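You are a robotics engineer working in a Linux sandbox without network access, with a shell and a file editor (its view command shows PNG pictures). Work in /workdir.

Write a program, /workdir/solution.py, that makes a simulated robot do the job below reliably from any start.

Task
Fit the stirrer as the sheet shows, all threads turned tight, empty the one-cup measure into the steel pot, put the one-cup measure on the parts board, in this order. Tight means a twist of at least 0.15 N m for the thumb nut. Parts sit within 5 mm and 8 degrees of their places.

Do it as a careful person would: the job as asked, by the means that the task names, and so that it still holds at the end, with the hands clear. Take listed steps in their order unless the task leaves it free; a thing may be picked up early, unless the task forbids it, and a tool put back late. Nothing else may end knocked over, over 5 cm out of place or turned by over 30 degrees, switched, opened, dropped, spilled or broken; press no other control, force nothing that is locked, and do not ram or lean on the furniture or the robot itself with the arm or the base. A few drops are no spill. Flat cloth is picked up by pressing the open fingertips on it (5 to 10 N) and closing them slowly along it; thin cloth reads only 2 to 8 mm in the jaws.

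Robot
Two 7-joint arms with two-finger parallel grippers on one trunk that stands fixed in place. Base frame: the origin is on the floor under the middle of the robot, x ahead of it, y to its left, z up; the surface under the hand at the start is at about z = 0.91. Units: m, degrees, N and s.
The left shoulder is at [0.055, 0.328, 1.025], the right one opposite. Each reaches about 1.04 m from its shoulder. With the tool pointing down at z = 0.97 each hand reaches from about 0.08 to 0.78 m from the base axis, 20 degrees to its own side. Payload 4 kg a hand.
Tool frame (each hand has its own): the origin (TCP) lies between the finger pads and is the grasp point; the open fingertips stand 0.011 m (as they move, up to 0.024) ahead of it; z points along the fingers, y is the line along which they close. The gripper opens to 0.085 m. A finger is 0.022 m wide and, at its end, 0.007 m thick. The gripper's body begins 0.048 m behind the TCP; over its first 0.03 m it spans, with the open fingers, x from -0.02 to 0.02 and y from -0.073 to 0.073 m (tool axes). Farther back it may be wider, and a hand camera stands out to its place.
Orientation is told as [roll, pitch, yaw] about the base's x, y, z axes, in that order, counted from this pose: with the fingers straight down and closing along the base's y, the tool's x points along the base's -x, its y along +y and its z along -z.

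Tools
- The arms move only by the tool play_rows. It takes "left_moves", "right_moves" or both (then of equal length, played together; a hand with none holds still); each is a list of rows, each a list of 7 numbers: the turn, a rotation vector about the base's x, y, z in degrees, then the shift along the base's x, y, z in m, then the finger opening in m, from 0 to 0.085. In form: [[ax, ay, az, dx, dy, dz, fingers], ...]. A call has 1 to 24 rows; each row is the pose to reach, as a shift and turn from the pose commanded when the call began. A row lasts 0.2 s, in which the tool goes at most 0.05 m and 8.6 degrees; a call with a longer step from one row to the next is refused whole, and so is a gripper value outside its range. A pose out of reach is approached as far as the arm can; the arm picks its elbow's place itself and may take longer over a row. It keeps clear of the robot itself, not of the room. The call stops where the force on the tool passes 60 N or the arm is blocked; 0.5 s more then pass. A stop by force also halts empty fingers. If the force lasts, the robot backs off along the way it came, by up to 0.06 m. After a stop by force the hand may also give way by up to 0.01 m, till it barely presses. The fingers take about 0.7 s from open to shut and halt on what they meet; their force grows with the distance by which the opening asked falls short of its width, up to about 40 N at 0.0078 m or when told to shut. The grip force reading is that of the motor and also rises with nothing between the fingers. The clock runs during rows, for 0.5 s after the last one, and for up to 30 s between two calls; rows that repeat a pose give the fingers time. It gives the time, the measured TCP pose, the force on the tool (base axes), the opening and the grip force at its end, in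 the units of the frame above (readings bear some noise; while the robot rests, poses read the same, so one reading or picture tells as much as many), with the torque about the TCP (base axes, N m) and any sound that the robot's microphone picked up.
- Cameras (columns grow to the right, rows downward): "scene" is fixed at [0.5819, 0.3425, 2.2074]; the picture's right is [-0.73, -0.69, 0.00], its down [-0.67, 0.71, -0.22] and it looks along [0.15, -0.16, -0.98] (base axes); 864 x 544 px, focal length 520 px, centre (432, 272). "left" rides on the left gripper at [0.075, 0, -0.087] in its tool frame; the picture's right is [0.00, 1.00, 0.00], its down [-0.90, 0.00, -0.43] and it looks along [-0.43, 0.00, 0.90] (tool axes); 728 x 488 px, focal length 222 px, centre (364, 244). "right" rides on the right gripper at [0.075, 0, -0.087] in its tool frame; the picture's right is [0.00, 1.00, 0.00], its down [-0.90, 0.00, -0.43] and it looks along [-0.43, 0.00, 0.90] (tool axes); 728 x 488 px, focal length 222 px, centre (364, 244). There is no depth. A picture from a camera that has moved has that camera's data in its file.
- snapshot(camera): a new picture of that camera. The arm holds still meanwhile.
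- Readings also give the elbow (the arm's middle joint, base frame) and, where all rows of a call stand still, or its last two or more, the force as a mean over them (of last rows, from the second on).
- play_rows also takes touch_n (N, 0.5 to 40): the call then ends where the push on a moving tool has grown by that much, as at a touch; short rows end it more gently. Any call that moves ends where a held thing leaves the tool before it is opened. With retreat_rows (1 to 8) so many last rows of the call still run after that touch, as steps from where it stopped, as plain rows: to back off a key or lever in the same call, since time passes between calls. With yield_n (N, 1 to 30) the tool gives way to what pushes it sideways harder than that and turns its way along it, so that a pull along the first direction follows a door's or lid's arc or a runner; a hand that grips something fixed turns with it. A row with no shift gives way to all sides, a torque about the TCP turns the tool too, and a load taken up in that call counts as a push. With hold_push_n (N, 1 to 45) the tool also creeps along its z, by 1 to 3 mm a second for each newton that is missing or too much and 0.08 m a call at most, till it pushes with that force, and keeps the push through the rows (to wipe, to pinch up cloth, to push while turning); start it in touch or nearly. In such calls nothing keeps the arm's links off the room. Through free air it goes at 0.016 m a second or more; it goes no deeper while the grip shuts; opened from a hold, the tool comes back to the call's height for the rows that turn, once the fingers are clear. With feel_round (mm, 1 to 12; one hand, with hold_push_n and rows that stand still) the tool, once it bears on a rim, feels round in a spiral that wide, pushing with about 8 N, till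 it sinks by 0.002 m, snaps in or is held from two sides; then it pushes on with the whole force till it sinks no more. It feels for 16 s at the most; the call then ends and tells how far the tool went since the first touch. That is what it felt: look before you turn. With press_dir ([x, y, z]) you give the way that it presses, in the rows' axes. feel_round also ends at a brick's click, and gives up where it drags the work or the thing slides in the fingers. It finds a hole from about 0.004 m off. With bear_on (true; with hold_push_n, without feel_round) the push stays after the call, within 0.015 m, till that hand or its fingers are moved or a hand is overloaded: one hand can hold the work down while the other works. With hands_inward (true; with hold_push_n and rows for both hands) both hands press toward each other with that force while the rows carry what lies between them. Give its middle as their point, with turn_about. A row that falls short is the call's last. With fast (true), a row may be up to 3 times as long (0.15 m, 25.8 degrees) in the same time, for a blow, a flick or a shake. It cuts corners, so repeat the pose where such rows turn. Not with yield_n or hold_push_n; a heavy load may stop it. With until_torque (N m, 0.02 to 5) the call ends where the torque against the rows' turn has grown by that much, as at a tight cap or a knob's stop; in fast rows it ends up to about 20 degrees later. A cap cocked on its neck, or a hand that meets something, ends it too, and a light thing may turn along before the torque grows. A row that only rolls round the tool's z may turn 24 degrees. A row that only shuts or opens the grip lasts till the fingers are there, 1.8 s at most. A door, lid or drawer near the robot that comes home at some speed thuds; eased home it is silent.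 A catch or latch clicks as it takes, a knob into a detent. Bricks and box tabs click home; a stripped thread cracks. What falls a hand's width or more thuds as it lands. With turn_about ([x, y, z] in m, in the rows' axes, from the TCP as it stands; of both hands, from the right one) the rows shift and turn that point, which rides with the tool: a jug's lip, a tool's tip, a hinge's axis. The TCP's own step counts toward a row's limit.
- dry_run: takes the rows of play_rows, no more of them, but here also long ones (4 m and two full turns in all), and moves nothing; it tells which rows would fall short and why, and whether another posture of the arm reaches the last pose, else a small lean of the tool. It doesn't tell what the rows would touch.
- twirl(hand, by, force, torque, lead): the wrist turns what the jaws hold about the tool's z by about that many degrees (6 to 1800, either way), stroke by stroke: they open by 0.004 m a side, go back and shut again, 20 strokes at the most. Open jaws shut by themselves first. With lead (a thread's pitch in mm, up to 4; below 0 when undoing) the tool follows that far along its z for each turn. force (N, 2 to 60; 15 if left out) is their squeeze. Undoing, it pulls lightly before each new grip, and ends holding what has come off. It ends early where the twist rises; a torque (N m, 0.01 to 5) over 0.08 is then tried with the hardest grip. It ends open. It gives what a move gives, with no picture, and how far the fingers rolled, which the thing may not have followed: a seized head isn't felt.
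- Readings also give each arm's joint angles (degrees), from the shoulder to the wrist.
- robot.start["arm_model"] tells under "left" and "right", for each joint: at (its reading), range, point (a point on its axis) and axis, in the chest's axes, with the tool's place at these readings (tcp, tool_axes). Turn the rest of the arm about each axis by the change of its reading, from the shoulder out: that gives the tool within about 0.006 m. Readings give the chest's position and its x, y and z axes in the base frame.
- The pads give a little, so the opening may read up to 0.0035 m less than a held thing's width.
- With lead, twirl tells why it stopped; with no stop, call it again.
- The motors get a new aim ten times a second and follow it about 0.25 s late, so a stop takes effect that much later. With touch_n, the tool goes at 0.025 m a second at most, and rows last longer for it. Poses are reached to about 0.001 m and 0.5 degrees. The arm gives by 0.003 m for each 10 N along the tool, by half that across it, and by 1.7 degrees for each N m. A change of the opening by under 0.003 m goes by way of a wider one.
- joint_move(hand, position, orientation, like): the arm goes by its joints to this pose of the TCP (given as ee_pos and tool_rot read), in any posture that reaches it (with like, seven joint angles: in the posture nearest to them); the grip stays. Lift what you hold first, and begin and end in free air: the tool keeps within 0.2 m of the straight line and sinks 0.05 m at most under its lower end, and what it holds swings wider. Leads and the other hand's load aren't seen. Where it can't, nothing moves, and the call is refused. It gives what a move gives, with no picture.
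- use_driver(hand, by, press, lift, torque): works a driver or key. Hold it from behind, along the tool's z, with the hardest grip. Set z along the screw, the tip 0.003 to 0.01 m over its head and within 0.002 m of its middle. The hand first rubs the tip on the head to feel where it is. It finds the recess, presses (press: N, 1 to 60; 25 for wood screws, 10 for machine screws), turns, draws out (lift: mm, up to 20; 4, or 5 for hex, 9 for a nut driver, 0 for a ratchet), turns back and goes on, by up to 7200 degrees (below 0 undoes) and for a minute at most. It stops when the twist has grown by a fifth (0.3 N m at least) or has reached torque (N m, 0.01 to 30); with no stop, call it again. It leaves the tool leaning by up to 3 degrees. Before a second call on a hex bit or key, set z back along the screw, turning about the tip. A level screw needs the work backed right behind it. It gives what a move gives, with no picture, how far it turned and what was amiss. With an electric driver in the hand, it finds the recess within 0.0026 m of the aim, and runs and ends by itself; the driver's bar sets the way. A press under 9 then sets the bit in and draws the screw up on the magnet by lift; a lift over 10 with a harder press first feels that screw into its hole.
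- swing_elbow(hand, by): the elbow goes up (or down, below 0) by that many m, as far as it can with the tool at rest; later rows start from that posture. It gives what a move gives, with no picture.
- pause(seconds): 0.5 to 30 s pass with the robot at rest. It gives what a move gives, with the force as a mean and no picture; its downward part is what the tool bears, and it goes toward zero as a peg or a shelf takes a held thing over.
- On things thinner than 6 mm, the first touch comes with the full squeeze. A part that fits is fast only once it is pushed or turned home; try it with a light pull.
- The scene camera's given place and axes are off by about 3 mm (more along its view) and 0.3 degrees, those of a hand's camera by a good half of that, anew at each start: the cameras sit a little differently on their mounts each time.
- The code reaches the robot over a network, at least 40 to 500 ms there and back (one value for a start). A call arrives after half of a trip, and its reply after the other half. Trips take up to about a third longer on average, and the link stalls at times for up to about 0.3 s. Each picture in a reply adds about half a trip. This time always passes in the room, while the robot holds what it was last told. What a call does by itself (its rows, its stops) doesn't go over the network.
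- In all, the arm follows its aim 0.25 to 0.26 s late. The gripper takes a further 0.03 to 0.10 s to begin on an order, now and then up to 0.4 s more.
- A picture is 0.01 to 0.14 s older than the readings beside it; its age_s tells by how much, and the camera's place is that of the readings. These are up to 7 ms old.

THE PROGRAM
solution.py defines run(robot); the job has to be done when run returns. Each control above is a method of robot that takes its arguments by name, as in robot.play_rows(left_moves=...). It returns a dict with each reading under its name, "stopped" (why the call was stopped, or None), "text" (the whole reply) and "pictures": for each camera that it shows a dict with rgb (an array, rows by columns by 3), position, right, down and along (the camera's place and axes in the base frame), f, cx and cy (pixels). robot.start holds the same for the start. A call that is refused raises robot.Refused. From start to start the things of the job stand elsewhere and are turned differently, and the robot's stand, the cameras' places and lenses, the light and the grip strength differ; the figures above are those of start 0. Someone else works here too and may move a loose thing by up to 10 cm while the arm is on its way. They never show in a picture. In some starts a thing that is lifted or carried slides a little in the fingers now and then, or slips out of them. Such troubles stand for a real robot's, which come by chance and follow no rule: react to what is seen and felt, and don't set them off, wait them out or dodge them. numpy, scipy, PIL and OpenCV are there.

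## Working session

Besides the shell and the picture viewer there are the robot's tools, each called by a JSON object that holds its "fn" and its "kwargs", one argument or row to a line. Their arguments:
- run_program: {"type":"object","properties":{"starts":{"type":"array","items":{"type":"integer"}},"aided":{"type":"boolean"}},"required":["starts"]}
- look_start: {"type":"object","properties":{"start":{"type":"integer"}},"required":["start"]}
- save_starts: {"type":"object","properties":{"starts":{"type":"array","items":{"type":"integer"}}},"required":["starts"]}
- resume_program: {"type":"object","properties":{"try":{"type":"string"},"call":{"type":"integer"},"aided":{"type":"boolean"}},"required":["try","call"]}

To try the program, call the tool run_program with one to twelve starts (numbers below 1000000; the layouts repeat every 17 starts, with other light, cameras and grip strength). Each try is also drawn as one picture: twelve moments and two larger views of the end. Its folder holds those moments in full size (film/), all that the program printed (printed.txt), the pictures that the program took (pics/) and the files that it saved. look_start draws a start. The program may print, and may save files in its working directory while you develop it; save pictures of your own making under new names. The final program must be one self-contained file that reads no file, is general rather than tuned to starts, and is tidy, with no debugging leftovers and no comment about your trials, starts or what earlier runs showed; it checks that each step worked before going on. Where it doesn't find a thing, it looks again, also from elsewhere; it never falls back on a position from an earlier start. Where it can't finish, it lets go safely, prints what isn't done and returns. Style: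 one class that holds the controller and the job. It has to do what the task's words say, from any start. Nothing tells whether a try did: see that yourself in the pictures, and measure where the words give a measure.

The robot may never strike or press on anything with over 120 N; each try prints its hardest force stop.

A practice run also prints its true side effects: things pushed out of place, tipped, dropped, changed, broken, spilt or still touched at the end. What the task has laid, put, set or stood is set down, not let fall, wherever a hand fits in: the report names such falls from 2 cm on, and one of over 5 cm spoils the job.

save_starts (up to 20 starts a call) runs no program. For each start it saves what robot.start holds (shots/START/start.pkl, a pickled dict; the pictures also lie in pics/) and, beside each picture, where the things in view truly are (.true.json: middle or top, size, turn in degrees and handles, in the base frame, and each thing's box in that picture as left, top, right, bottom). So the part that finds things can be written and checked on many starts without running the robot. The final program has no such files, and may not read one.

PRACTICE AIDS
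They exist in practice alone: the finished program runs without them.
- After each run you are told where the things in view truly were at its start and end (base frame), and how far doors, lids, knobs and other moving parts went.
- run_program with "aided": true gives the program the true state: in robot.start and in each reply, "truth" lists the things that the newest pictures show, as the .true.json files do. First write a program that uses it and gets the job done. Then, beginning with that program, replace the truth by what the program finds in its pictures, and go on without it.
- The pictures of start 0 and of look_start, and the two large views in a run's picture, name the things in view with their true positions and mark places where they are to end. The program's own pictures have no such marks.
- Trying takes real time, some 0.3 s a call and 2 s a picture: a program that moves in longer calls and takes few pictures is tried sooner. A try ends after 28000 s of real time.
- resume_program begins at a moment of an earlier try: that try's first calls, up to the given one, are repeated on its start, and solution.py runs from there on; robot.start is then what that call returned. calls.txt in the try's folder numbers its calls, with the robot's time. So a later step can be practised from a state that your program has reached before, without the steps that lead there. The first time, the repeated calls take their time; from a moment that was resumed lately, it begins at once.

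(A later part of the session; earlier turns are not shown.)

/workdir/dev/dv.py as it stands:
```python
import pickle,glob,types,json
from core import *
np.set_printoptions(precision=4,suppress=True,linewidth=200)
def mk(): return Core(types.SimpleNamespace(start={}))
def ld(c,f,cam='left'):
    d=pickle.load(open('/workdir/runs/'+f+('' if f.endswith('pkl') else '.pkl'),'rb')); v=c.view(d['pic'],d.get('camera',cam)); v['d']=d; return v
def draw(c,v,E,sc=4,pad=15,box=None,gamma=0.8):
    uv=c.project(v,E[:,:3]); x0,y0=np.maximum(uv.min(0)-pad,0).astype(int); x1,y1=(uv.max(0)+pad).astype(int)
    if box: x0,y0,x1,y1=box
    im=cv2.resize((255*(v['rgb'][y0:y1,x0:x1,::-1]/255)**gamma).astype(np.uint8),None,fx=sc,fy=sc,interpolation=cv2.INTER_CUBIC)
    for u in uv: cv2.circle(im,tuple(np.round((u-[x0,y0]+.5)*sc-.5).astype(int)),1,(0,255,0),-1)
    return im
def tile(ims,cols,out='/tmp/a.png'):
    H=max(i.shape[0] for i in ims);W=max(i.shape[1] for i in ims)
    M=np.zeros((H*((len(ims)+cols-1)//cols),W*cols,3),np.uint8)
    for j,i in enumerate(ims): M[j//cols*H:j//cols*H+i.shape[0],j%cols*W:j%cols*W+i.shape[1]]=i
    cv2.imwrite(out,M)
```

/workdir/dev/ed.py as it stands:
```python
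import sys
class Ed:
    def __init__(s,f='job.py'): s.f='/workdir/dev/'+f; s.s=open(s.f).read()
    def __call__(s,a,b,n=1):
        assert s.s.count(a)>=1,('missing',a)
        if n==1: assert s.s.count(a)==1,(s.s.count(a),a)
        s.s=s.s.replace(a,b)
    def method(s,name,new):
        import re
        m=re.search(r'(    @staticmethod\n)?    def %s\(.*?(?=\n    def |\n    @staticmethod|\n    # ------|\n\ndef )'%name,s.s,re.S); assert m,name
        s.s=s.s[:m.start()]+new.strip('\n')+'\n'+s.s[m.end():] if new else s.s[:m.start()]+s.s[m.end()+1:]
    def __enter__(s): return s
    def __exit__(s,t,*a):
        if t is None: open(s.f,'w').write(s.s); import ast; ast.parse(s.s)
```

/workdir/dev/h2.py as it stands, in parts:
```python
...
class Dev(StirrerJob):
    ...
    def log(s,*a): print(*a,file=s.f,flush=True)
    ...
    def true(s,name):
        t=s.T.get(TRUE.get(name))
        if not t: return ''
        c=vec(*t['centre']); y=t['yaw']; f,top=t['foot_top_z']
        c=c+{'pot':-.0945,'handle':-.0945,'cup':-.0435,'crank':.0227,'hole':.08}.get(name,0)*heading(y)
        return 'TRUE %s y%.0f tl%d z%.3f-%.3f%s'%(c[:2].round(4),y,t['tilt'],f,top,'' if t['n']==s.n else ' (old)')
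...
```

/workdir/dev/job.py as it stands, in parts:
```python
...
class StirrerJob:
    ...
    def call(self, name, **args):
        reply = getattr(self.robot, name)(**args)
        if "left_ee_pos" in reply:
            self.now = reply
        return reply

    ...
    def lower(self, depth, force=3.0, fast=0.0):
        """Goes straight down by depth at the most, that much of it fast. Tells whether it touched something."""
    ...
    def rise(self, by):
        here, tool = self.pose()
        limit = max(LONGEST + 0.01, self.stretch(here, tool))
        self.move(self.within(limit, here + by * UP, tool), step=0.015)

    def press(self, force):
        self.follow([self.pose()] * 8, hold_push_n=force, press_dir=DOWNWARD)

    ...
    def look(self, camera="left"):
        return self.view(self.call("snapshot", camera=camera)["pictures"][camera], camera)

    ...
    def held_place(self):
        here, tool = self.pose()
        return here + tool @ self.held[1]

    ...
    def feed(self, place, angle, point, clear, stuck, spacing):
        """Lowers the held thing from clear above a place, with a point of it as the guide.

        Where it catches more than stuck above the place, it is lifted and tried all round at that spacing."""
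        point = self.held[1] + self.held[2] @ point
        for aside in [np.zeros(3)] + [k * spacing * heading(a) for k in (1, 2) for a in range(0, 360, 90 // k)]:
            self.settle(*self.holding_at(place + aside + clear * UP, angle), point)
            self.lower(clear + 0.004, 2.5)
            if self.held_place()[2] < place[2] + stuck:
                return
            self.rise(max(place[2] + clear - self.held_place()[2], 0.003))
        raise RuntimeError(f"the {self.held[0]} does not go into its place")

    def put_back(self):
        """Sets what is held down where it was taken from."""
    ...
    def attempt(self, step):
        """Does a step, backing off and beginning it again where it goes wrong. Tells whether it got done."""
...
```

```bash
cd /workdir/dev; cat h2.py; cat x9.py; cat mk2.sh; cat sm.sh; cat d2.py
```

```text
import pickle, json, traceback
np.set_printoptions(precision=4,suppress=True,linewidth=250)
TRUE={'pot':'steel pot','board':'parts board','paddle':'stirring paddle','shaft':'stirring paddle','hex':'stirring paddle','stud':'stirring paddle','bridge':'stirrer bridge','hole':'stirrer bridge','crank':'crank arm','nut':'thumb nut','thermometer':'milk thermometer','stem':'milk thermometer','cup':'one-cup measure','handle':'steel pot'}
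class Dev(StirrerJob):
    def __init__(s,robot):
        s.f=open('log.txt','w'); s.n=0; s.T={}; s.k=0
        super().__init__(robot); s.upd(robot.start)
    def upd(s,o):
        for t in o.get('truth',[]):
            if 'centre' in t: s.T[t['name']]=dict(t,n=s.n)
    def log(s,*a): print(*a,file=s.f,flush=True)
    def state(s): return {k:v for k,v in s.__dict__.items() if k not in('robot','now','f','T','lastpic')}
    def call(s,name,**k):
        if s.now['t']>s.LIMIT: raise KeyError('dev time limit')
        o=super().call(name,**k); s.n+=1; s.upd(o)
        h='right' if ('right_moves' in k and 'left_moves' not in k) or k.get('hand')=='right' else 'left'
        if name=='pause': pass
        elif name not in('snapshot','dry_run'):
            extra=[l for l in o['text'].split('\n') if not l.startswith(('left_','right_','chest','t:','left joints','right joints'))]
            p,R=s.pose(h); import inspect
            who='<'.join(f.function for f in inspect.stack()[2:6] if f.function not in('run','<module>','attempt','wrapped','_run_code','run_path','_run_module_code'))
            s.log(' #%d'%s.n,who,h[0] if h=='right' else '','t%.0f'%o['t'],p,'az%.1f tl%.1f'%(azimuth_of(R),np.degrees(np.arccos(-R[2,2]))),'F',o[h+'_ft_force'],'T',o[h+'_wrist_torque'][2],'w',o[h+'_gripper_width'],'g',o[h+'_finger_force'],*(['J',np.round(o[h+'_joint angles']).astype(int)] if 'cup' in who or name=='joint_move' else []),*[e.replace("(left hand): ","").replace("the force on the tool changed by as much as was asked; the commanded pose now lies on the row's line, as far along as the tool got","TOUCH").replace("the torque grew by the amount asked; the commanded pose is now the measured one","TORQUE")[:260] for e in extra])
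        else: s.lastpic=o
        return o
    def look(s,camera='left'):
        v=super().look(camera); o=s.lastpic; s.k+=1; name='p%03d'%s.n
        d={k:x for k,x in {**s.now,**o}.items() if k!='pictures'}; d['pic']=o['pictures'][camera]; d['camera']=camera; d['state']=s.state()
        pickle.dump(d,open(name+'.pkl','wb')); s.log(' #%d'%s.n,'PIC',camera); return v
    CHEAT=False
    def find(s,name,view,around,reach,*a,**k):
        r=super().find(name,view,around,reach,*a,**k)
        if r is None and s.CHEAT and TRUE[name] in s.T and reach!=0.008:
            t=s.T[TRUE[name]]; y=t['yaw']; c=vec(*t['centre'])+{'pot':-.0945,'cup':-.0435,'crank':.0227}.get(name,0)*heading(y)
            s.log('!! MISSED',name); print('MISSED',name,s.n); return at_height(c,around[2]),y
        return r
    SPY=False; LIMIT=1100
    def spy(s,tag):
        if not s.T: return 0
        s.call('snapshot',camera='left'); n,c,p=[s.T[k]['yaw'] for k in('thumb nut','crank arm','stirring paddle')]
        s.log('   SPY',tag,'nut-paddle %d crank-paddle %d paddle %d'%(wrap(n-p),wrap(c-p,60),p)); return wrap(c-p,60)
    def run_nut_down(s):
        s.spy('before run down'); super().run_nut_down(); s.spy('seated')

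    def true(s,name):
        t=s.T.get(TRUE.get(name))
        if not t: return ''
        c=vec(*t['centre']); y=t['yaw']; f,top=t['foot_top_z']
        c=c+{'pot':-.0945,'handle':-.0945,'cup':-.0435,'crank':.0227,'hole':.08}.get(name,0)*heading(y)
        return 'TRUE %s y%.0f tl%d z%.3f-%.3f%s'%(c[:2].round(4),y,t['tilt'],f,top,'' if t['n']==s.n else ' (old)')
    def note(s,name,place,axes,score,share):
        s.log('   >',name,place,'y%.1f tl%.1f'%(bearing(axes[:,0]),np.degrees(np.arccos(np.clip(axes[2,2],-1,1)))),'sc%.2f sh%.2f'%(score,share),s.true(name.split()[-1]))
for _n in 'prepare fit_paddle fit_bridge fit_crank start_nut centre_crank tighten_nut align_stirrer fit_thermometer empty_cup put_cup'.split():
    def _w(n):
        def wrapped(s,*a):
            if a: return getattr(StirrerJob,n)(s,*a)
            s.log('==',n,'from call',s.n); pickle.dump(s.state(),open('state_%s_%d.pkl'%(n,s.n),'wb'))
            try: return getattr(StirrerJob,n)(s)
            except Exception as e:
                s.log('!!',n,repr(e)); raise
            finally: s.log('   truth:',*['\n      '+k+' '+s.true(k) for k in('pot','paddle','bridge','crank','nut','thermometer','cup') if s.T and n in('tighten_nut','align_stirrer','put_cup')])
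        return wrapped
    setattr(Dev,_n,_w(_n))
STEPS='prepare fit_paddle fit_bridge fit_crank start_nut centre_crank tighten_nut align_stirrer fit_thermometer empty_cup put_cup'.split()
RESUME=None
def run(robot):
    s=Dev(robot)
    try:
        if RESUME is None: s.run()
        else:
            s.__dict__.update(pickle.loads(RESUME[1]))
            for n in STEPS[STEPS.index(RESUME[0]):]:
                if not s.attempt(getattr(s,n)) or n==RESUME[2]: break
    except (RuntimeError,KeyError) as e:
        print('FAILED',repr(e))

def run(robot):
    s=Dev(robot)
    for n in ('prepare','fit_paddle','fit_bridge','fit_crank','start_nut'):
        if not s.attempt(getattr(s,n)): return
    s.look(); s.log('== END',s.true('nut')); print('OK')
#!/bin/bash
cat /workdir/dev/job.py /workdir/dev/h2.py $1 > /workdir/solution.py
#!/bin/bash
for r in /workdir/runs/$1_start*; do echo "$(basename $r): $(cat $r/printed.txt | sed 's/Trouble: //' | cut -c1-70 | tr '\n' ' ')"; done
import pickle,glob,types,json,time
from job import *
from dv import tile
np.set_printoptions(precision=4,suppress=True,linewidth=200)
class Off(StirrerJob):
    def note(s,name,place,axes,score,share): print('   >',name,place,'y%.1f tl%.1f'%(bearing(axes[:,0]),np.degrees(np.arccos(np.clip(axes[2,2],-1,1)))),'sc%.2f sh%.2f'%(score,share))
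def ld(f,cam='left'):
    f=sorted(glob.glob('/workdir/runs/'+f+('' if f.endswith('pkl') else '.pkl')))[-1]
    d=pickle.load(open(f,'rb')); d.setdefault('left_gripper_width',0.085); d.setdefault('right_gripper_width',0.085); c=Off(types.SimpleNamespace(start=d))
    if 'state' in d: c.__dict__.update(d['state'])
    else: c.mount['left']=(MOUNT_AT+[.0004,-.0002,-.0025],turn([-.02,0,.06])@MOUNT_AXES)
    v=c.view(d['pic'],d.get('camera',cam)); v['d']=d; return c,v
def draw(c,v,E,sc=4,pad=15,box=None,gamma=0.8):
    uv=c.project(v,E[:,:3]); x0,y0=np.maximum(uv.min(0)-pad,0).astype(int); x1,y1=(uv.max(0)+pad).astype(int)
    if box: x0,y0,x1,y1=box
    im=cv2.resize((255*(v['rgb'][y0:y1,x0:x1,::-1]/255)**gamma).astype(np.uint8),None,fx=sc,fy=sc,interpolation=cv2.INTER_CUBIC)
    for u in uv: cv2.circle(im,tuple(np.round((u-[x0,y0]+.5)*sc-.5).astype(int)),1,(0,255,0),-1)
    return im
```

```bash
cd /workdir/dev; cp job.py job_063.py; cat > /tmp/e.py <<'EOF'
from ed import *
with Ed() as rep:
    rep('''        Where it catches more than stuck above the place, it is lifted and tried all round at that spacing."""
        point = self.held[1] + self.held[2] @ point
''','''        Where it stops more than stuck above the place, it is lifted and tried all round at that spacing;
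        if the stirrer then hangs on it, it has gone in after all."""
        point, load = self.held[1] + self.held[2] @ point, self.load()
''')
    rep('''            self.rise(max(place[2] + clear - self.held_place()[2], 0.003))
''','''            self.rise(max(place[2] + clear - self.held_place()[2], 0.003))
            if self.load() > load + 0.7 and self.lower(clear + 0.004, 3.5):
                return
''')
    rep('''    def press(self, force):
''','''    def load(self):
        return -self.call("pause", seconds=1.5)["left_ft_force"][2]

    def press(self, force):
''')
EOF
python /tmp/e.py; grep -n "name=='pause'" h2.py; sed -i "s/if name=='pause': pass/if name=='pause': s.log(' #%d'%s.n,'pause',o['left_ft_force'])/" h2.py
cat > x10.py <<'EOF'

_feed=StirrerJob.feed
def feed(s,place,angle,point,clear,stuck,spacing):
    if s.held[0]=='nut' and not s.retries: stuck=-0.004
    return _feed(s,place,angle,point,clear,stuck,spacing)
Dev.feed=feed
def run(robot):
    s=Dev(robot)
    for n in ('prepare','fit_paddle','fit_bridge','fit_crank','start_nut'):
        if not s.attempt(getattr(s,n)): return
    s.look(); s.log('== END',s.true('nut')); print('OK')
EOF
./mk2.sh x10.py
```

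```text
19:        if name=='pause': pass
Traceback (most recent call last):
  File "/tmp/e.py", line 1, in <module>
    from ed import *
ModuleNotFoundError: No module named 'ed'
```

{"fn": "run_program", "kwargs": {
  "starts": [241,249,264,225],
  "aided": true
}}

```text
start 241: the program ran to its end; ended at 365 s after 163 calls; force stops 0; side effects: none; picture: runs/064_start241/film.png
truly, at the start (base frame, m): stirring paddle middle [0.512, -0.023, 0.992], turned -43.0 degrees; stirrer bridge middle [0.588, -0.218, 0.934], turned -88.0 degrees; crank arm middle [0.465, -0.163, 0.94], turned -80.0 degrees; milk thermometer middle [0.492, -0.315, 0.98], turned -88.0 degrees; thumb nut middle [0.484, -0.244, 0.926], turned -88.0 degrees; one-cup measure middle [0.497, 0.212, 0.936], turned 174.0 degrees; steel pot middle [0.811, 0.066, 1.0], turned -64.0 degrees; parts board top [0.516, -0.148, 0.918], turned -88.0 degrees; parts board middle [0.516, -0.148, 0.939], turned -88.0 degrees; kitchen scale tare button middle [0.674, 0.38, 0.929], slid to -0.0 (shut 0.0, open 0.002); cooker oven dial middle [0.39, 0.63, 0.833], turned to 0.0 degrees (shut 0.0, open 260.0); glass measuring jug middle [0.757, -0.323, 0.968], turned -78.0 degrees; top left drawer unit drawer middle [0.622, 0.222, 0.779], slid to 0.0 (shut 0.0, open 0.475); kitchen scale middle [0.76, 0.435, 0.919], turned -90.0 degrees
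truly, at the end (base frame, m): stirring paddle middle [0.659, -0.084, 1.008], turned -27.0 degrees; stirrer bridge middle [0.683, -0.049, 1.03], turned -125.0 degrees; crank arm middle [0.683, -0.064, 0.922], turned -6.0 degrees; milk thermometer middle [0.492, -0.315, 0.98], turned -88.0 degrees; thumb nut middle [0.489, -0.251, 0.926], turned -83.0 degrees; one-cup measure middle [0.497, 0.212, 0.936], turned 174.0 degrees; steel pot middle [0.791, -0.007, 0.989], turned -50.0 degrees; parts board top [0.516, -0.148, 0.918], turned -88.0 degrees; black pot trivet middle [0.769, 0.149, 0.925], turned -90.0 degrees; milk bottle cap middle [0.85, -0.198, 1.158], turned -90.0 degrees; short whisk middle [0.87, -0.072, 0.937], turned 2.0 degrees; open sugar bag middle [0.955, 0.02, 0.979], turned -82.0 degrees; glass milk bottle middle [0.85, -0.198, 1.036], turned -90.0 degrees; short wooden spoon middle [0.76, 0.312, 0.918], turned 0.0 degrees; parts board middle [0.516, -0.148, 0.939], turned -88.0 degrees; orange bottle cap middle [0.793, -0.727, 1.085], turned 178.0 degrees
truly, parts that move: kitchen scale tare button slides from 0 (shut) to 2 (open) mm: -0 at the start, -0 to -0 on the way, -0 at the end; cooker oven dial turns from 0 (shut) to 260 (open) degrees: 0 at the start, 0 to 0 on the way, 0 at the end; top left drawer unit drawer slides from 0 (shut) to 475 (open) mm: 0 at the start, 0 to 0 on the way, 0 at the end; dial turns from 0 (shut) to 355 (open) degrees: 0 at the start, 0 to 0 on the way, 0 at the end
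Trouble: the nut does not go into its place.
OK

start 249: the program ran to its end; ended at 282 s after 152 calls; force stops 0; side effects: none; picture: runs/064_start249/film.png
truly, at the start (base frame, m): stirring paddle middle [0.524, 0.161, 0.992], turned -43.0 degrees; stirrer bridge middle [0.6, -0.034, 0.934], turned -88.0 degrees; crank arm middle [0.476, 0.022, 0.94], turned -80.0 degrees; milk thermometer middle [0.504, -0.131, 0.98], turned -88.0 degrees; thumb nut middle [0.495, -0.06, 0.926], turned -88.0 degrees; one-cup measure middle [0.524, 0.437, 0.936], turned 112.0 degrees; steel pot middle [0.811, 0.216, 1.0], turned -64.0 degrees; parts board top [0.528, 0.036, 0.918], turned -88.0 degrees; parts board middle [0.528, 0.036, 0.939], turned -88.0 degrees; top left drawer unit drawer middle [0.622, 0.372, 0.779], slid to 0.0 (shut 0.0, open 0.475); glass measuring jug middle [0.757, -0.173, 0.968], turned -78.0 degrees; black pot trivet middle [0.77, 0.3, 0.919], turned -90.0 degrees
truly, at the end (base frame, m): stirring paddle middle [0.756, 0.118, 0.969], turned 91.0 degrees; stirrer bridge middle [0.736, 0.115, 0.985], turned 48.0 degrees; crank arm middle [0.825, 0.149, 0.927], turned 87.0 degrees; milk thermometer middle [0.504, -0.131, 0.98], turned -88.0 degrees; one-cup measure middle [0.524, 0.437, 0.936], turned 112.0 degrees; steel pot middle [0.811, 0.216, 1.0], turned -64.0 degrees; parts board top [0.528, 0.036, 0.918], turned -88.0 degrees; short wooden spoon middle [0.76, 0.462, 0.918], turned 0.0 degrees; open sugar bag middle [0.955, 0.17, 0.979], turned -82.0 degrees; short whisk middle [0.87, 0.078, 0.937], turned 2.0 degrees; dial middle [0.945, 0.5, 0.958], turned to 0.0 degrees (shut 0.0, open 355.0); kitchen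 timer middle [0.945, 0.5, 0.927], turned -90.0 degrees; milk bottle cap middle [0.849, -0.048, 1.158], turned -90.0 degrees; kitchen scale middle [0.76, 0.585, 0.919], turned -90.0 degrees; purple dye cap middle [1.102, 0.257, 0.979], turned -80.0 degrees; black dye cap middle [1.102, 0.351, 0.979], turned -80.0 degrees
truly, parts that move: top left drawer unit drawer slides from 0 (shut) to 475 (open) mm: 0 at the start, 0 to 0 on the way, 0 at the end; dial turns from 0 (shut) to 355 (open) degrees: 0 at the start, 0 to 0 on the way, 0 at the end; kitchen scale tare button slides from 0 (shut) to 2 (open) mm: -0 at the start, -0 to -0 on the way, -0 at the end
Trouble: the nut does not go into its place.
Trouble: the nut left the fingers.
OK

start 264: the program ran to its end; ended at 333 s after 183 calls; force stops 0; side effects: none; picture: runs/064_start264/film.png
truly, at the start (base frame, m): stirring paddle middle [0.465, 0.077, 0.992], turned -42.0 degrees; stirrer bridge middle [0.545, -0.116, 0.934], turned -87.0 degrees; crank arm middle [0.421, -0.064, 0.94], turned -79.0 degrees; milk thermometer middle [0.451, -0.216, 0.98], turned -87.0 degrees; thumb nut middle [0.441, -0.145, 0.926], turned -87.0 degrees; one-cup measure middle [0.481, 0.32, 0.936], turned -128.0 degrees; steel pot middle [0.761, 0.166, 1.0], turned -64.0 degrees; parts board top [0.472, -0.048, 0.918], turned -87.0 degrees; kitchen scale tare button middle [0.624, 0.48, 0.929], slid to -0.0 (shut 0.0, open 0.002); parts board middle [0.472, -0.048, 0.939], turned -87.0 degrees; glass measuring jug middle [0.707, -0.223, 0.968], turned -78.0 degrees; top left drawer unit drawer middle [0.572, 0.322, 0.779], slid to 0.0 (shut 0.0, open 0.475); black pot trivet middle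 [0.72, 0.25, 0.919], turned -90.0 degrees; short wooden spoon middle [0.71, 0.412, 0.918], turned 0.0 degrees; kitchen scale middle [0.71, 0.535, 0.919], turned -90.0 degrees
truly, at the end (base frame, m): stirring paddle middle [0.68, 0.012, 0.949], turned 156.0 degrees; stirrer bridge middle [0.691, 0.026, 0.943], turned 130.0 degrees; crank arm middle [0.716, 0.086, 0.926], turned 134.0 degrees; milk thermometer middle [0.451, -0.216, 0.98], turned -87.0 degrees; thumb nut middle [0.729, 0.068, 0.925], turned 139.0 degrees; one-cup measure middle [0.481, 0.32, 0.936], turned -128.0 degrees; steel pot middle [0.761, 0.166, 1.0], turned -64.0 degrees; parts board top [0.471, -0.048, 0.918], turned -87.0 degrees; short wooden spoon middle [0.71, 0.412, 0.918], turned 0.0 degrees; open sugar bag middle [0.905, 0.12, 0.979], turned -82.0 degrees; short whisk middle [0.82, 0.028, 0.937], turned 2.0 degrees; dial middle [0.895, 0.45, 0.958], turned to 0.0 degrees (shut 0.0, open 355.0); orange bottle cap middle [0.743, -0.627, 1.085], turned 178.0 degrees; kitchen scale tare button middle [0.624, 0.48, 0.929], slid to -0.0 (shut 0.0, open 0.002); kitchen timer middle [0.895, 0.45, 0.927], turned -90.0 degrees; milk bottle cap middle [0.8, -0.098, 1.158], turned -90.0 degrees
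truly, parts that move: kitchen scale tare button slides from 0 (shut) to 2 (open) mm: -0 at the start, -0 to -0 on the way, -0 at the end; top left drawer unit drawer slides from 0 (shut) to 475 (open) mm: 0 at the start, 0 to 0 on the way, 0 at the end; dial turns from 0 (shut) to 355 (open) degrees: 0 at the start, 0 to 0 on the way, 0 at the end
Trouble: the paddle left the fingers.
Trouble: the nut does not go into its place.
Trouble: the nut left the fingers.
OK

start 225: the program ran to its end; ended at 290 s after 152 calls; force stops 0; side effects: none; picture: runs/064_start225/film.png
truly, at the start (base frame, m): stirring paddle middle [0.412, 0.014, 0.992], turned -42.0 degrees; stirrer bridge middle [0.494, -0.179, 0.934], turned -87.0 degrees; crank arm middle [0.369, -0.128, 0.94], turned -79.0 degrees; milk thermometer middle [0.401, -0.279, 0.98], turned -87.0 degrees; thumb nut middle [0.391, -0.208, 0.926], turned -87.0 degrees; one-cup measure middle [0.396, 0.307, 0.936], turned 159.0 degrees; steel pot middle [0.711, 0.116, 1.0], turned -64.0 degrees; parts board top [0.42, -0.111, 0.918], turned -87.0 degrees; kitchen scale tare button middle [0.574, 0.43, 0.929], slid to -0.0 (shut 0.0, open 0.002); parts board middle [0.42, -0.111, 0.939], turned -87.0 degrees; glass measuring jug middle [0.657, -0.273, 0.968], turned -78.0 degrees; short wooden spoon middle [0.66, 0.362, 0.918], turned 0.0 degrees; kitchen scale middle [0.66, 0.485, 0.919], turned -90.0 degrees; black pot trivet middle [0.67, 0.2, 0.919], turned -90.0 degrees; top left drawer unit drawer middle [0.522, 0.272, 0.779], slid to 0.0 (shut 0.0, open 0.475); milk bottle cap middle [0.749, -0.148, 1.158], turned -90.0 degrees
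truly, at the end (base frame, m): stirring paddle middle [0.661, -0.033, 0.973], turned 130.0 degrees; stirrer bridge middle [0.649, -0.046, 0.989], turned 45.0 degrees; crank arm middle [0.683, 0.035, 0.927], turned 138.0 degrees; milk thermometer middle [0.401, -0.279, 0.98], turned -87.0 degrees; thumb nut middle [0.698, 0.016, 0.925], turned 89.0 degrees; one-cup measure middle [0.396, 0.307, 0.936], turned 159.0 degrees; steel pot middle [0.711, 0.116, 1.0], turned -64.0 degrees; parts board top [0.42, -0.111, 0.918], turned -87.0 degrees; short wooden spoon middle [0.66, 0.362, 0.918], turned 0.0 degrees; orange bottle cap middle [0.693, -0.677, 1.085], turned 178.0 degrees; open sugar bag middle [0.855, 0.07, 0.979], turned -82.0 degrees; short whisk middle [0.77, -0.022, 0.937], turned 2.0 degrees; dial middle [0.845, 0.4, 0.958], turned to 0.0 degrees (shut 0.0, open 355.0); orange bottle cap middle [0.74, -0.616, 1.085], turned -128.0 degrees; small milk bottle middle [0.693, -0.677, 1.0], turned 178.0 degrees; kitchen timer middle [0.845, 0.4, 0.927], turned -90.0 degrees
truly, parts that move: kitchen scale tare button slides from 0 (shut) to 2 (open) mm: -0 at the start, -0 to -0 on the way, -0 at the end; top left drawer unit drawer slides from 0 (shut) to 475 (open) mm: 0 at the start, 0 to 0 on the way, 0 at the end; dial turns from 0 (shut) to 355 (open) degrees: 0 at the start, 0 to 0 on the way, 0 at the end
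Trouble: the nut does not go into its place.
Trouble: the nut left the fingers.
OK
```

```bash
cd /workdir/dev; PYTHONPATH=. python /tmp/e.py && diff job_063.py job.py; ./mk2.sh x10.py; grep -c "def load" /workdir/solution.py
```

```text
260a261,263
>     def load(self):
>         return -self.call("pause", seconds=1.5)["left_ft_force"][2]
> 
697,698c700,702
<         Where it catches more than stuck above the place, it is lifted and tried all round at that spacing."""
<         point = self.held[1] + self.held[2] @ point
---
>         Where it stops more than stuck above the place, it is lifted and tried all round at that spacing;
>         if the stirrer then hangs on it, it has gone in after all."""
>         point, load = self.held[1] + self.held[2] @ point, self.load()
704a709,710
>             if self.load() > load + 0.7 and self.lower(clear + 0.004, 3.5):
>                 return
1
```

{"fn": "run_program", "kwargs": {
  "starts": [241,249,264,225],
  "aided": true
}}

```text
start 241: the program ran to its end; ended at 348 s after 155 calls; force stops 0; side effects: none; picture: runs/065_start241/film.png
truly, at the start (base frame, m): stirring paddle middle [0.512, -0.023, 0.992], turned -43.0 degrees; stirrer bridge middle [0.588, -0.218, 0.934], turned -88.0 degrees; crank arm middle [0.465, -0.163, 0.94], turned -80.0 degrees; milk thermometer middle [0.492, -0.315, 0.98], turned -88.0 degrees; thumb nut middle [0.484, -0.244, 0.926], turned -88.0 degrees; one-cup measure middle [0.497, 0.212, 0.936], turned 174.0 degrees; steel pot middle [0.811, 0.066, 1.0], turned -64.0 degrees; parts board top [0.516, -0.148, 0.918], turned -88.0 degrees; parts board middle [0.516, -0.148, 0.939], turned -88.0 degrees; kitchen scale tare button middle [0.674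, 0.38, 0.929], slid to -0.0 (shut 0.0, open 0.002); cooker oven dial middle [0.39, 0.63, 0.833], turned to 0.0 degrees (shut 0.0, open 260.0); glass measuring jug middle [0.757, -0.323, 0.968], turned -78.0 degrees; top left drawer unit drawer middle [0.622, 0.222, 0.779], slid to 0.0 (shut 0.0, open 0.475); kitchen scale middle [0.76, 0.435, 0.919], turned -90.0 degrees
truly, at the end (base frame, m): stirring paddle middle [0.769, 0.154, 1.007], turned -63.0 degrees; stirrer bridge middle [0.769, 0.154, 1.046], turned 26.0 degrees; crank arm middle [0.782, 0.129, 1.08], turned -63.0 degrees; milk thermometer middle [0.492, -0.315, 0.98], turned -88.0 degrees; thumb nut middle [0.769, 0.154, 1.085], turned -68.0 degrees; one-cup measure middle [0.497, 0.212, 0.936], turned 174.0 degrees; steel pot middle [0.811, 0.066, 1.0], turned -64.0 degrees; parts board top [0.516, -0.148, 0.918], turned -88.0 degrees; short wooden spoon middle [0.76, 0.312, 0.918], turned 0.0 degrees; open sugar bag middle [0.955, 0.02, 0.979], turned -82.0 degrees; dial middle [0.945, 0.35, 0.958], turned to 0.0 degrees (shut 0.0, open 355.0); short whisk middle [0.87, -0.072, 0.937], turned 2.0 degrees; kitchen timer middle [0.945, 0.35, 0.927], turned -90.0 degrees; milk bottle cap middle [0.849, -0.198, 1.158], turned -90.0 degrees; kitchen scale middle [0.76, 0.435, 0.919], turned -90.0 degrees; purple dye cap middle [1.102, 0.107, 0.979], turned -80.0 degrees
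truly, parts that move: kitchen scale tare button slides from 0 (shut) to 2 (open) mm: -0 at the start, -0 to -0 on the way, -0 at the end; cooker oven dial turns from 0 (shut) to 260 (open) degrees: 0 at the start, 0 to 0 on the way, 0 at the end; top left drawer unit drawer slides from 0 (shut) to 475 (open) mm: 0 at the start, 0 to 0 on the way, 0 at the end; dial turns from 0 (shut) to 355 (open) degrees: 0 at the start, 0 to 0 on the way, 0 at the end
OK

start 249: the program ran to its end; ended at 296 s after 157 calls; force stops 0; side effects: none; picture: runs/065_start249/film.png
truly, at the start (base frame, m): stirring paddle middle [0.524, 0.161, 0.992], turned -43.0 degrees; stirrer bridge middle [0.6, -0.034, 0.934], turned -88.0 degrees; crank arm middle [0.476, 0.022, 0.94], turned -80.0 degrees; milk thermometer middle [0.504, -0.131, 0.98], turned -88.0 degrees; thumb nut middle [0.495, -0.06, 0.926], turned -88.0 degrees; one-cup measure middle [0.524, 0.437, 0.936], turned 112.0 degrees; steel pot middle [0.811, 0.216, 1.0], turned -64.0 degrees; parts board top [0.528, 0.036, 0.918], turned -88.0 degrees; parts board middle [0.528, 0.036, 0.939], turned -88.0 degrees; top left drawer unit drawer middle [0.622, 0.372, 0.779], slid to 0.0 (shut 0.0, open 0.475); glass measuring jug middle [0.757, -0.173, 0.968], turned -78.0 degrees; black pot trivet middle [0.77, 0.3, 0.919], turned -90.0 degrees
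truly, at the end (base frame, m): stirrer bridge middle [0.767, 0.302, 1.046], turned 27.0 degrees; crank arm middle [0.778, 0.277, 1.08], turned -68.0 degrees; milk thermometer middle [0.504, -0.131, 0.98], turned -88.0 degrees; thumb nut middle [0.768, 0.303, 1.085], turned -56.0 degrees; one-cup measure middle [0.524, 0.437, 0.936], turned 112.0 degrees; steel pot middle [0.811, 0.216, 1.0], turned -64.0 degrees; parts board top [0.528, 0.036, 0.918], turned -88.0 degrees; short wooden spoon middle [0.76, 0.462, 0.918], turned 0.0 degrees; open sugar bag middle [0.955, 0.17, 0.979], turned -82.0 degrees; short whisk middle [0.87, 0.078, 0.937], turned 2.0 degrees; dial middle [0.945, 0.5, 0.958], turned to 0.0 degrees (shut 0.0, open 355.0); kitchen timer middle [0.945, 0.5, 0.927], turned -90.0 degrees; milk bottle cap middle [0.849, -0.048, 1.158], turned -90.0 degrees; kitchen scale middle [0.76, 0.585, 0.919], turned -90.0 degrees; purple dye cap middle [1.102, 0.257, 0.979], turned -80.0 degrees; black dye cap middle [1.102, 0.351, 0.979], turned -80.0 degrees
truly, parts that move: top left drawer unit drawer slides from 0 (shut) to 475 (open) mm: 0 at the start, 0 to 0 on the way, 0 at the end; dial turns from 0 (shut) to 355 (open) degrees: 0 at the start, 0 to 0 on the way, 0 at the end; kitchen scale tare button slides from 0 (shut) to 2 (open) mm: -0 at the start, -0 to -0 on the way, -0 at the end
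OK

start 264: the program ran to its end; ended at 239 s after 119 calls; force stops 0; side effects: none; picture: runs/065_start264/film.png
truly, at the start (base frame, m): stirring paddle middle [0.465, 0.077, 0.992], turned -42.0 degrees; stirrer bridge middle [0.545, -0.116, 0.934], turned -87.0 degrees; crank arm middle [0.421, -0.064, 0.94], turned -79.0 degrees; milk thermometer middle [0.451, -0.216, 0.98], turned -87.0 degrees; thumb nut middle [0.441, -0.145, 0.926], turned -87.0 degrees; one-cup measure middle [0.481, 0.32, 0.936], turned -128.0 degrees; steel pot middle [0.761, 0.166, 1.0], turned -64.0 degrees; parts board top [0.472, -0.048, 0.918], turned -87.0 degrees; kitchen scale tare button middle [0.624, 0.48, 0.929], slid to -0.0 (shut 0.0, open 0.002); parts board middle [0.472, -0.048, 0.939], turned -87.0 degrees; glass measuring jug middle [0.707, -0.223, 0.968], turned -78.0 degrees; top left drawer unit drawer middle [0.572, 0.322, 0.779], slid to 0.0 (shut 0.0, open 0.475); black pot trivet middle [0.72, 0.25, 0.919], turned -90.0 degrees; short wooden spoon middle [0.71, 0.412, 0.918], turned 0.0 degrees; kitchen scale middle [0.71, 0.535, 0.919], turned -90.0 degrees
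truly, at the end (base frame, m): stirrer bridge middle [0.719, 0.249, 1.046], turned 26.0 degrees; crank arm middle [0.73, 0.224, 1.08], turned -63.0 degrees; milk thermometer middle [0.451, -0.216, 0.98], turned -87.0 degrees; thumb nut middle [0.718, 0.249, 1.085], turned -60.0 degrees; one-cup measure middle [0.481, 0.32, 0.936], turned -128.0 degrees; steel pot middle [0.761, 0.166, 1.0], turned -64.0 degrees; parts board top [0.472, -0.048, 0.918], turned -87.0 degrees; short wooden spoon middle [0.71, 0.412, 0.918], turned 0.0 degrees; open sugar bag middle [0.905, 0.12, 0.979], turned -82.0 degrees; short whisk middle [0.82, 0.028, 0.937], turned 2.0 degrees; dial middle [0.895, 0.45, 0.958], turned to 0.0 degrees (shut 0.0, open 355.0); orange bottle cap middle [0.743, -0.627, 1.085], turned 178.0 degrees; kitchen scale tare button middle [0.624, 0.48, 0.929], slid to -0.0 (shut 0.0, open 0.002); kitchen timer middle [0.895, 0.45, 0.927], turned -90.0 degrees; milk bottle cap middle [0.799, -0.098, 1.158], turned -90.0 degrees; kitchen scale middle [0.71, 0.535, 0.919], turned -90.0 degrees
truly, parts that move: kitchen scale tare button slides from 0 (shut) to 2 (open) mm: -0 at the start, -0 to -0 on the way, -0 at the end; top left drawer unit drawer slides from 0 (shut) to 475 (open) mm: 0 at the start, 0 to 0 on the way, 0 at the end; dial turns from 0 (shut) to 355 (open) degrees: 0 at the start, 0 to 0 on the way, 0 at the end
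OK

start 225: the program ran to its end; ended at 215 s after 103 calls; force stops 0; side effects: none; picture: runs/065_start225/film.png
truly, at the start (base frame, m): stirring paddle middle [0.412, 0.014, 0.992], turned -42.0 degrees; stirrer bridge middle [0.494, -0.179, 0.934], turned -87.0 degrees; crank arm middle [0.369, -0.128, 0.94], turned -79.0 degrees; milk thermometer middle [0.401, -0.279, 0.98], turned -87.0 degrees; thumb nut middle [0.391, -0.208, 0.926], turned -87.0 degrees; one-cup measure middle [0.396, 0.307, 0.936], turned 159.0 degrees; steel pot middle [0.711, 0.116, 1.0], turned -64.0 degrees; parts board top [0.42, -0.111, 0.918], turned -87.0 degrees; kitchen scale tare button middle [0.574, 0.43, 0.929], slid to -0.0 (shut 0.0, open 0.002); parts board middle [0.42, -0.111, 0.939], turned -87.0 degrees; glass measuring jug middle [0.657, -0.273, 0.968], turned -78.0 degrees; short wooden spoon middle [0.66, 0.362, 0.918], turned 0.0 degrees; kitchen scale middle [0.66, 0.485, 0.919], turned -90.0 degrees; black pot trivet middle [0.67, 0.2, 0.919], turned -90.0 degrees; top left drawer unit drawer middle [0.522, 0.272, 0.779], slid to 0.0 (shut 0.0, open 0.475); milk bottle cap middle [0.749, -0.148, 1.158], turned -90.0 degrees
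truly, at the end (base frame, m): stirrer bridge middle [0.669, 0.2, 1.046], turned 27.0 degrees; crank arm middle [0.68, 0.175, 1.08], turned -64.0 degrees; milk thermometer middle [0.401, -0.279, 0.98], turned -87.0 degrees; thumb nut middle [0.668, 0.2, 1.085], turned -65.0 degrees; one-cup measure middle [0.396, 0.307, 0.936], turned 159.0 degrees; steel pot middle [0.711, 0.116, 1.0], turned -64.0 degrees; parts board top [0.42, -0.111, 0.918], turned -87.0 degrees; short wooden spoon middle [0.66, 0.362, 0.918], turned 0.0 degrees; orange bottle cap middle [0.693, -0.677, 1.085], turned 178.0 degrees; open sugar bag middle [0.855, 0.07, 0.979], turned -82.0 degrees; short whisk middle [0.77, -0.022, 0.937], turned 2.0 degrees; dial middle [0.845, 0.4, 0.958], turned to 0.0 degrees (shut 0.0, open 355.0); orange bottle cap middle [0.74, -0.616, 1.085], turned -128.0 degrees; small milk bottle middle [0.693, -0.677, 1.0], turned 178.0 degrees; kitchen timer middle [0.845, 0.4, 0.927], turned -90.0 degrees; milk bottle cap middle [0.749, -0.148, 1.158], turned -90.0 degrees
truly, parts that move: kitchen scale tare button slides from 0 (shut) to 2 (open) mm: -0 at the start, -0 to -0 on the way, -0 at the end; top left drawer unit drawer slides from 0 (shut) to 475 (open) mm: 0 at the start, 0 to 0 on the way, 0 at the end; dial turns from 0 (shut) to 355 (open) degrees: 0 at the start, 0 to 0 on the way, 0 at the end
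OK
```

```bash
cd /workdir/runs; for r in 065_start241 065_start249 065_start264 065_start225; do echo "--- $r"; grep -E "pause|lower<feed|held nut|END" $r/log.txt | cut -c1-150; done
```

```text
--- 065_start241
 #68 pause [-0.2, -1.0, -1.4]
 #70 down<lower<feed<feed  t175 [0.7861 0.1083 1.1056] az27.8 tl49.4 F [0.0, 0.8, -0.7] T 0.03 w 0.0225 g 42.7
 #71 down<lower<feed<feed  t177 [0.7861 0.1083 1.1047] az27.8 tl49.5 F [-0.2, 0.4, 1.1] T 0.05 w 0.0225 g 43.3 stopped in row 3 TOUCH
   > held nut [0.745  0.1975 1.1407] y92.5 tl0.0 sc0.00 sh0.92 TRUE [0.745 0.197] y4 tl0 z1.124-1.141
 #92 pause [0.0, 0.2, -0.9]
 #95 down<lower<feed<feed  t228 [0.7627 0.1513 1.1105] az22.2 tl40.3 F [-0.8, -0.3, 0.8] T 0.06 w 0.0252 g 42.6 stopped in row 10 TOUCH
 #97 pause [0.7, -0.2, -0.5]
 #102 down<lower<feed<feed  t241 [0.7637 0.1502 1.1103] az22.2 tl40.2 F [-0.6, -0.6, 1.0] T 0.0 w 0.0252 g 42.7 stopped in row 8 TOUCH
 #104 pause [0.4, 0.5, -1.5]
 #109 down<lower<feed<feed  t254 [0.7622 0.1517 1.1103] az22.2 tl40.3 F [0.6, 0.1, 0.8] T -0.01 w 0.0252 g 42.2 stopped in row 9 TOUCH
 #111 pause [0.2, -0.1, -0.3]
 #117 down<lower<feed<feed  t270 [0.7611 0.1503 1.1057] az21.7 tl40.3 F [0.4, 0.1, 0.8] T 0.02 w 0.0252 g 42.8 stopped in row 13 TOUCH
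 #119 pause [-0.2, -0.2, -0.8]
 #124 down<lower<feed<feed  t283 [0.762  0.1486 1.1058] az22.2 tl40.3 F [-0.1, -0.3, 0.2] T 0.03 w 0.0252 g 43.0 stopped in row 13 TOUCH
 #126 pause [-0.3, -0.5, -1.6]
 #129 down<lower<feed<feed  t294 [0.7644 0.1494 1.1057] az22.2 tl40.3 F [0.6, -0.4, 0.4] T -0.01 w 0.0252 g 42.9 stopped in row 13 TOUCH
 #131 pause [0.3, 0.5, -1.0]
 #135 down<lower<feed<feed  t306 [0.7646 0.1515 1.1058] az22.2 tl40.3 F [0.0, 0.1, 0.1] T -0.01 w 0.0252 g 42.4 stopped in row 13 TOUCH
 #137 pause [0.3, 0.1, -1.2]
 #139 down<lower<feed<feed  t314 [0.7625 0.1524 1.1059] az22.3 tl40.4 F [0.5, 0.0, 0.2] T 0.01 w 0.0252 g 43.3 stopped in row 13 TOUCH
 #141 pause [-0.2, -0.2, -0.5]
 #145 down<lower<feed<feed  t326 [0.7616 0.1513 1.1059] az21.8 tl40.4 F [0.1, 1.0, 1.0] T -0.01 w 0.0252 g 42.2 stopped in row 13 TOUCH
 #147 pause [0.0, 0.0, -2.9]
 #148 down<lower<feed<feed  t333 [0.7606 0.1515 1.1058] az21.8 tl40.4 F [0.0, 0.4, 0.6] T -0.01 w 0.0252 g 43.1 stopped in row 13 TOUCH
== END TRUE [0.769 0.154] y-68 tl0 z1.077-1.093
--- 065_start249
 #69 pause [-1.0, -0.4, -0.3]
 #71 down<lower<feed<feed  t152 [0.7872 0.2579 1.1084] az28.0 tl40.0 F [0.0, -0.2, 0.6] T 0.02 w 0.0231 g 26.7 stopped in row 24 TOUCH
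   > held nut [0.7491 0.3465 1.1409] y103.5 tl0.3 sc0.00 sh0.84 TRUE [0.749 0.347] y15 tl7 z1.123-1.143
 #92 pause [0.1, 0.5, 0.1]
 #95 down<lower<feed<feed  t195 [0.7622 0.2949 1.1099] az34.0 tl40.0 F [0.4, -0.4, 2.0] T 0.01 w 0.0248 g 26.8 stopped in row 9 TOUCH
 #97 pause [-0.1, 0.0, 1.3]
 #99 down<lower<feed<feed  t202 [0.7647 0.2968 1.106 ] az34.0 tl40.1 F [0.3, 0.4, 0.6] T 0.0 w 0.0248 g 26.6 stopped in row 13 TOUCH
 #101 pause [-0.3, -0.4, 0.1]
 #107 down<lower<feed<feed  t215 [0.7638 0.2973 1.1061] az33.5 tl40.3 F [0.0, -0.6, 0.4] T 0.03 w 0.0248 g 26.8 stopped in row 12 TOUCH
 #109 pause [0.2, -0.2, 0.0]
 #111 down<lower<feed<feed  t222 [0.7627 0.2958 1.1097] az34.0 tl39.8 F [-0.4, 0.1, 0.4] T -0.03 w 0.0248 g 27.4 stopped in row 9 TOUCH
 #113 pause [0.1, 0.2, 0.2]
 #115 down<lower<feed<feed  t228 [0.7637 0.2959 1.11  ] az33.9 tl39.7 F [0.1, 0.2, 0.6] T 0.01 w 0.0248 g 27.2 stopped in row 9 TOUCH
 #117 pause [0.4, -1.2, 0.3]
 #122 down<lower<feed<feed  t239 [0.7659 0.2959 1.1094] az34.0 tl40.2 F [-1.3, -0.5, 0.8] T 0.03 w 0.0248 g 27.2 stopped in row 8 TOUCH
 #124 pause [-0.1, -0.1, 0.3]
 #126 down<lower<feed<feed  t245 [0.7652 0.298  1.1091] az33.5 tl39.7 F [-0.4, 0.1, 0.2] T 0.03 w 0.0248 g 26.3 stopped in row 10 TOUCH
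 #128 pause [0.0, 0.0, -0.5]
 #130 down<lower<feed<feed  t252 [0.7633 0.2987 1.1073] az34.0 tl39.7 F [0.2, 0.3, -1.7] T -0.01 w 0.0248 g 26.6 stopped in row 10 TOUCH
 #132 pause [-0.4, -0.3, -0.2]
 #134 down<lower<feed<feed  t259 [0.761  0.2976 1.1061] az34.0 tl40.3 F [-1.2, 0.3, -0.3] T -0.01 w 0.0248 g 26.8 stopped in row 12 TOUCH
 #136 pause [-0.1, 1.1, 0.6]
 #142 down<lower<feed<feed  t271 [0.7611 0.2966 1.11  ] az33.5 tl39.7 F [-0.5, 0.2, 1.1] T 0.01 w 0.0248 g 27.2 stopped in row 8 TOUCH
 #144 pause [0.6, -0.2, -0.5]
 #147 down<lower<feed<feed  t279 [0.7617 0.2939 1.1098] az34.0 tl39.9 F [-0.6, 0.1, 1.4] T 0.01 w 0.0248 g 26.6 stopped in row 9 TOUCH
 #149 pause [-0.4, -0.3, -1.0]
 #150 down<lower<feed<feed  t285 [0.7613 0.294  1.1099] az34.0 tl39.9 F [0.5, 1.1, -0.2] T 0.01 w 0.0248 g 26.8 stopped in row 9 TOUCH
== END TRUE [0.768 0.303] y-56 tl0 z1.077-1.093
--- 065_start264
 #71 pause [1.1, -0.4, -0.4]
 #77 down<lower<feed<feed  t162 [0.736  0.2045 1.1052] az27.5 tl39.9 F [0.5, -0.2, 0.0] T 0.0 w 0.0224 g 42.6
 #78 down<lower<feed<feed  t164 [0.7359 0.2045 1.1051] az27.5 tl39.9 F [-0.4, -0.1, 1.4] T -0.03 w 0.0224 g 43.0 stopped in row 3 TOUCH
   > held nut [0.6958 0.2941 1.1401] y99.4 tl0.2 sc0.00 sh0.92 TRUE [0.696 0.295] y12 tl0 z1.124-1.140
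 #99 pause [0.0, -0.4, -0.5]
 #105 down<lower<feed<feed  t213 [0.7131 0.2458 1.108 ] az29.0 tl40.2 F [0.0, -0.2, -1.5] T 0.03 w 0.0253 g 43.2 stopped in row 9 TOUCH
 #107 pause [0.0, 0.2, -1.1]
 #109 down<lower<feed<feed  t220 [0.7154 0.246  1.1054] az29.5 tl40.2 F [-0.1, 0.8, 0.3] T 0.0 w 0.0253 g 42.7 stopped in row 13 TOUCH
 #111 pause [-0.2, 0.2, -2.3]
 #112 down<lower<feed<feed  t227 [0.7147 0.2462 1.1055] az29.5 tl40.3 F [-0.9, 0.5, -0.6] T 0.02 w 0.0253 g 42.6 stopped in row 13 TOUCH
== END TRUE [0.718 0.249] y-60 tl0 z1.077-1.093
--- 065_start225
 #66 pause [0.2, -0.3, -0.6]
 #69 down<lower<feed<feed  t152 [0.6829 0.1564 1.1068] az26.1 tl40.5 F [-0.3, 0.1, -0.3] T -0.01 w 0.0227 g 25.8 stopped in row 24 TOUCH
   > held nut [0.6454 0.2454 1.142 ] y93.7 tl0.2 sc0.00 sh0.83 TRUE [0.646 0.246] y8 tl0 z1.126-1.142
 #90 pause [0.1, -0.2, -0.7]
 #93 down<lower<feed<feed  t196 [0.6622 0.1985 1.1069] az24.2 tl39.9 F [0.4, 1.1, 0.1] T 0.02 w 0.0252 g 25.8 stopped in row 12 TOUCH
 #95 pause [-0.1, -0.4, -1.6]
 #96 down<lower<feed<feed  t203 [0.6619 0.1982 1.1065] az24.3 tl40.1 F [0.0, 0.1, 1.0] T -0.02 w 0.0252 g 26.2 stopped in row 13 TOUCH
== END TRUE [0.668 0.2  ] y-65 tl0 z1.077-1.093
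```

```bash
cd /workdir; cat > solution.py <<'EOF'
def run(robot):
    o=robot.pause(seconds=1.5)
    print(list(o.keys())); print(o['text'])
    for s in (0.5,1.5,4):
        print(s,[ {k:v for k,v in robot.pause(seconds=s).items() if 'left' in k and 'force' in k and 'finger' not in k} for _ in range(4)])
    o=robot.play_rows(left_moves=[[0,0,0,0,0,0,0.085]]*6)
    print(list(o.keys())); print(o['text'])
EOF
```

```text
(no output)
```

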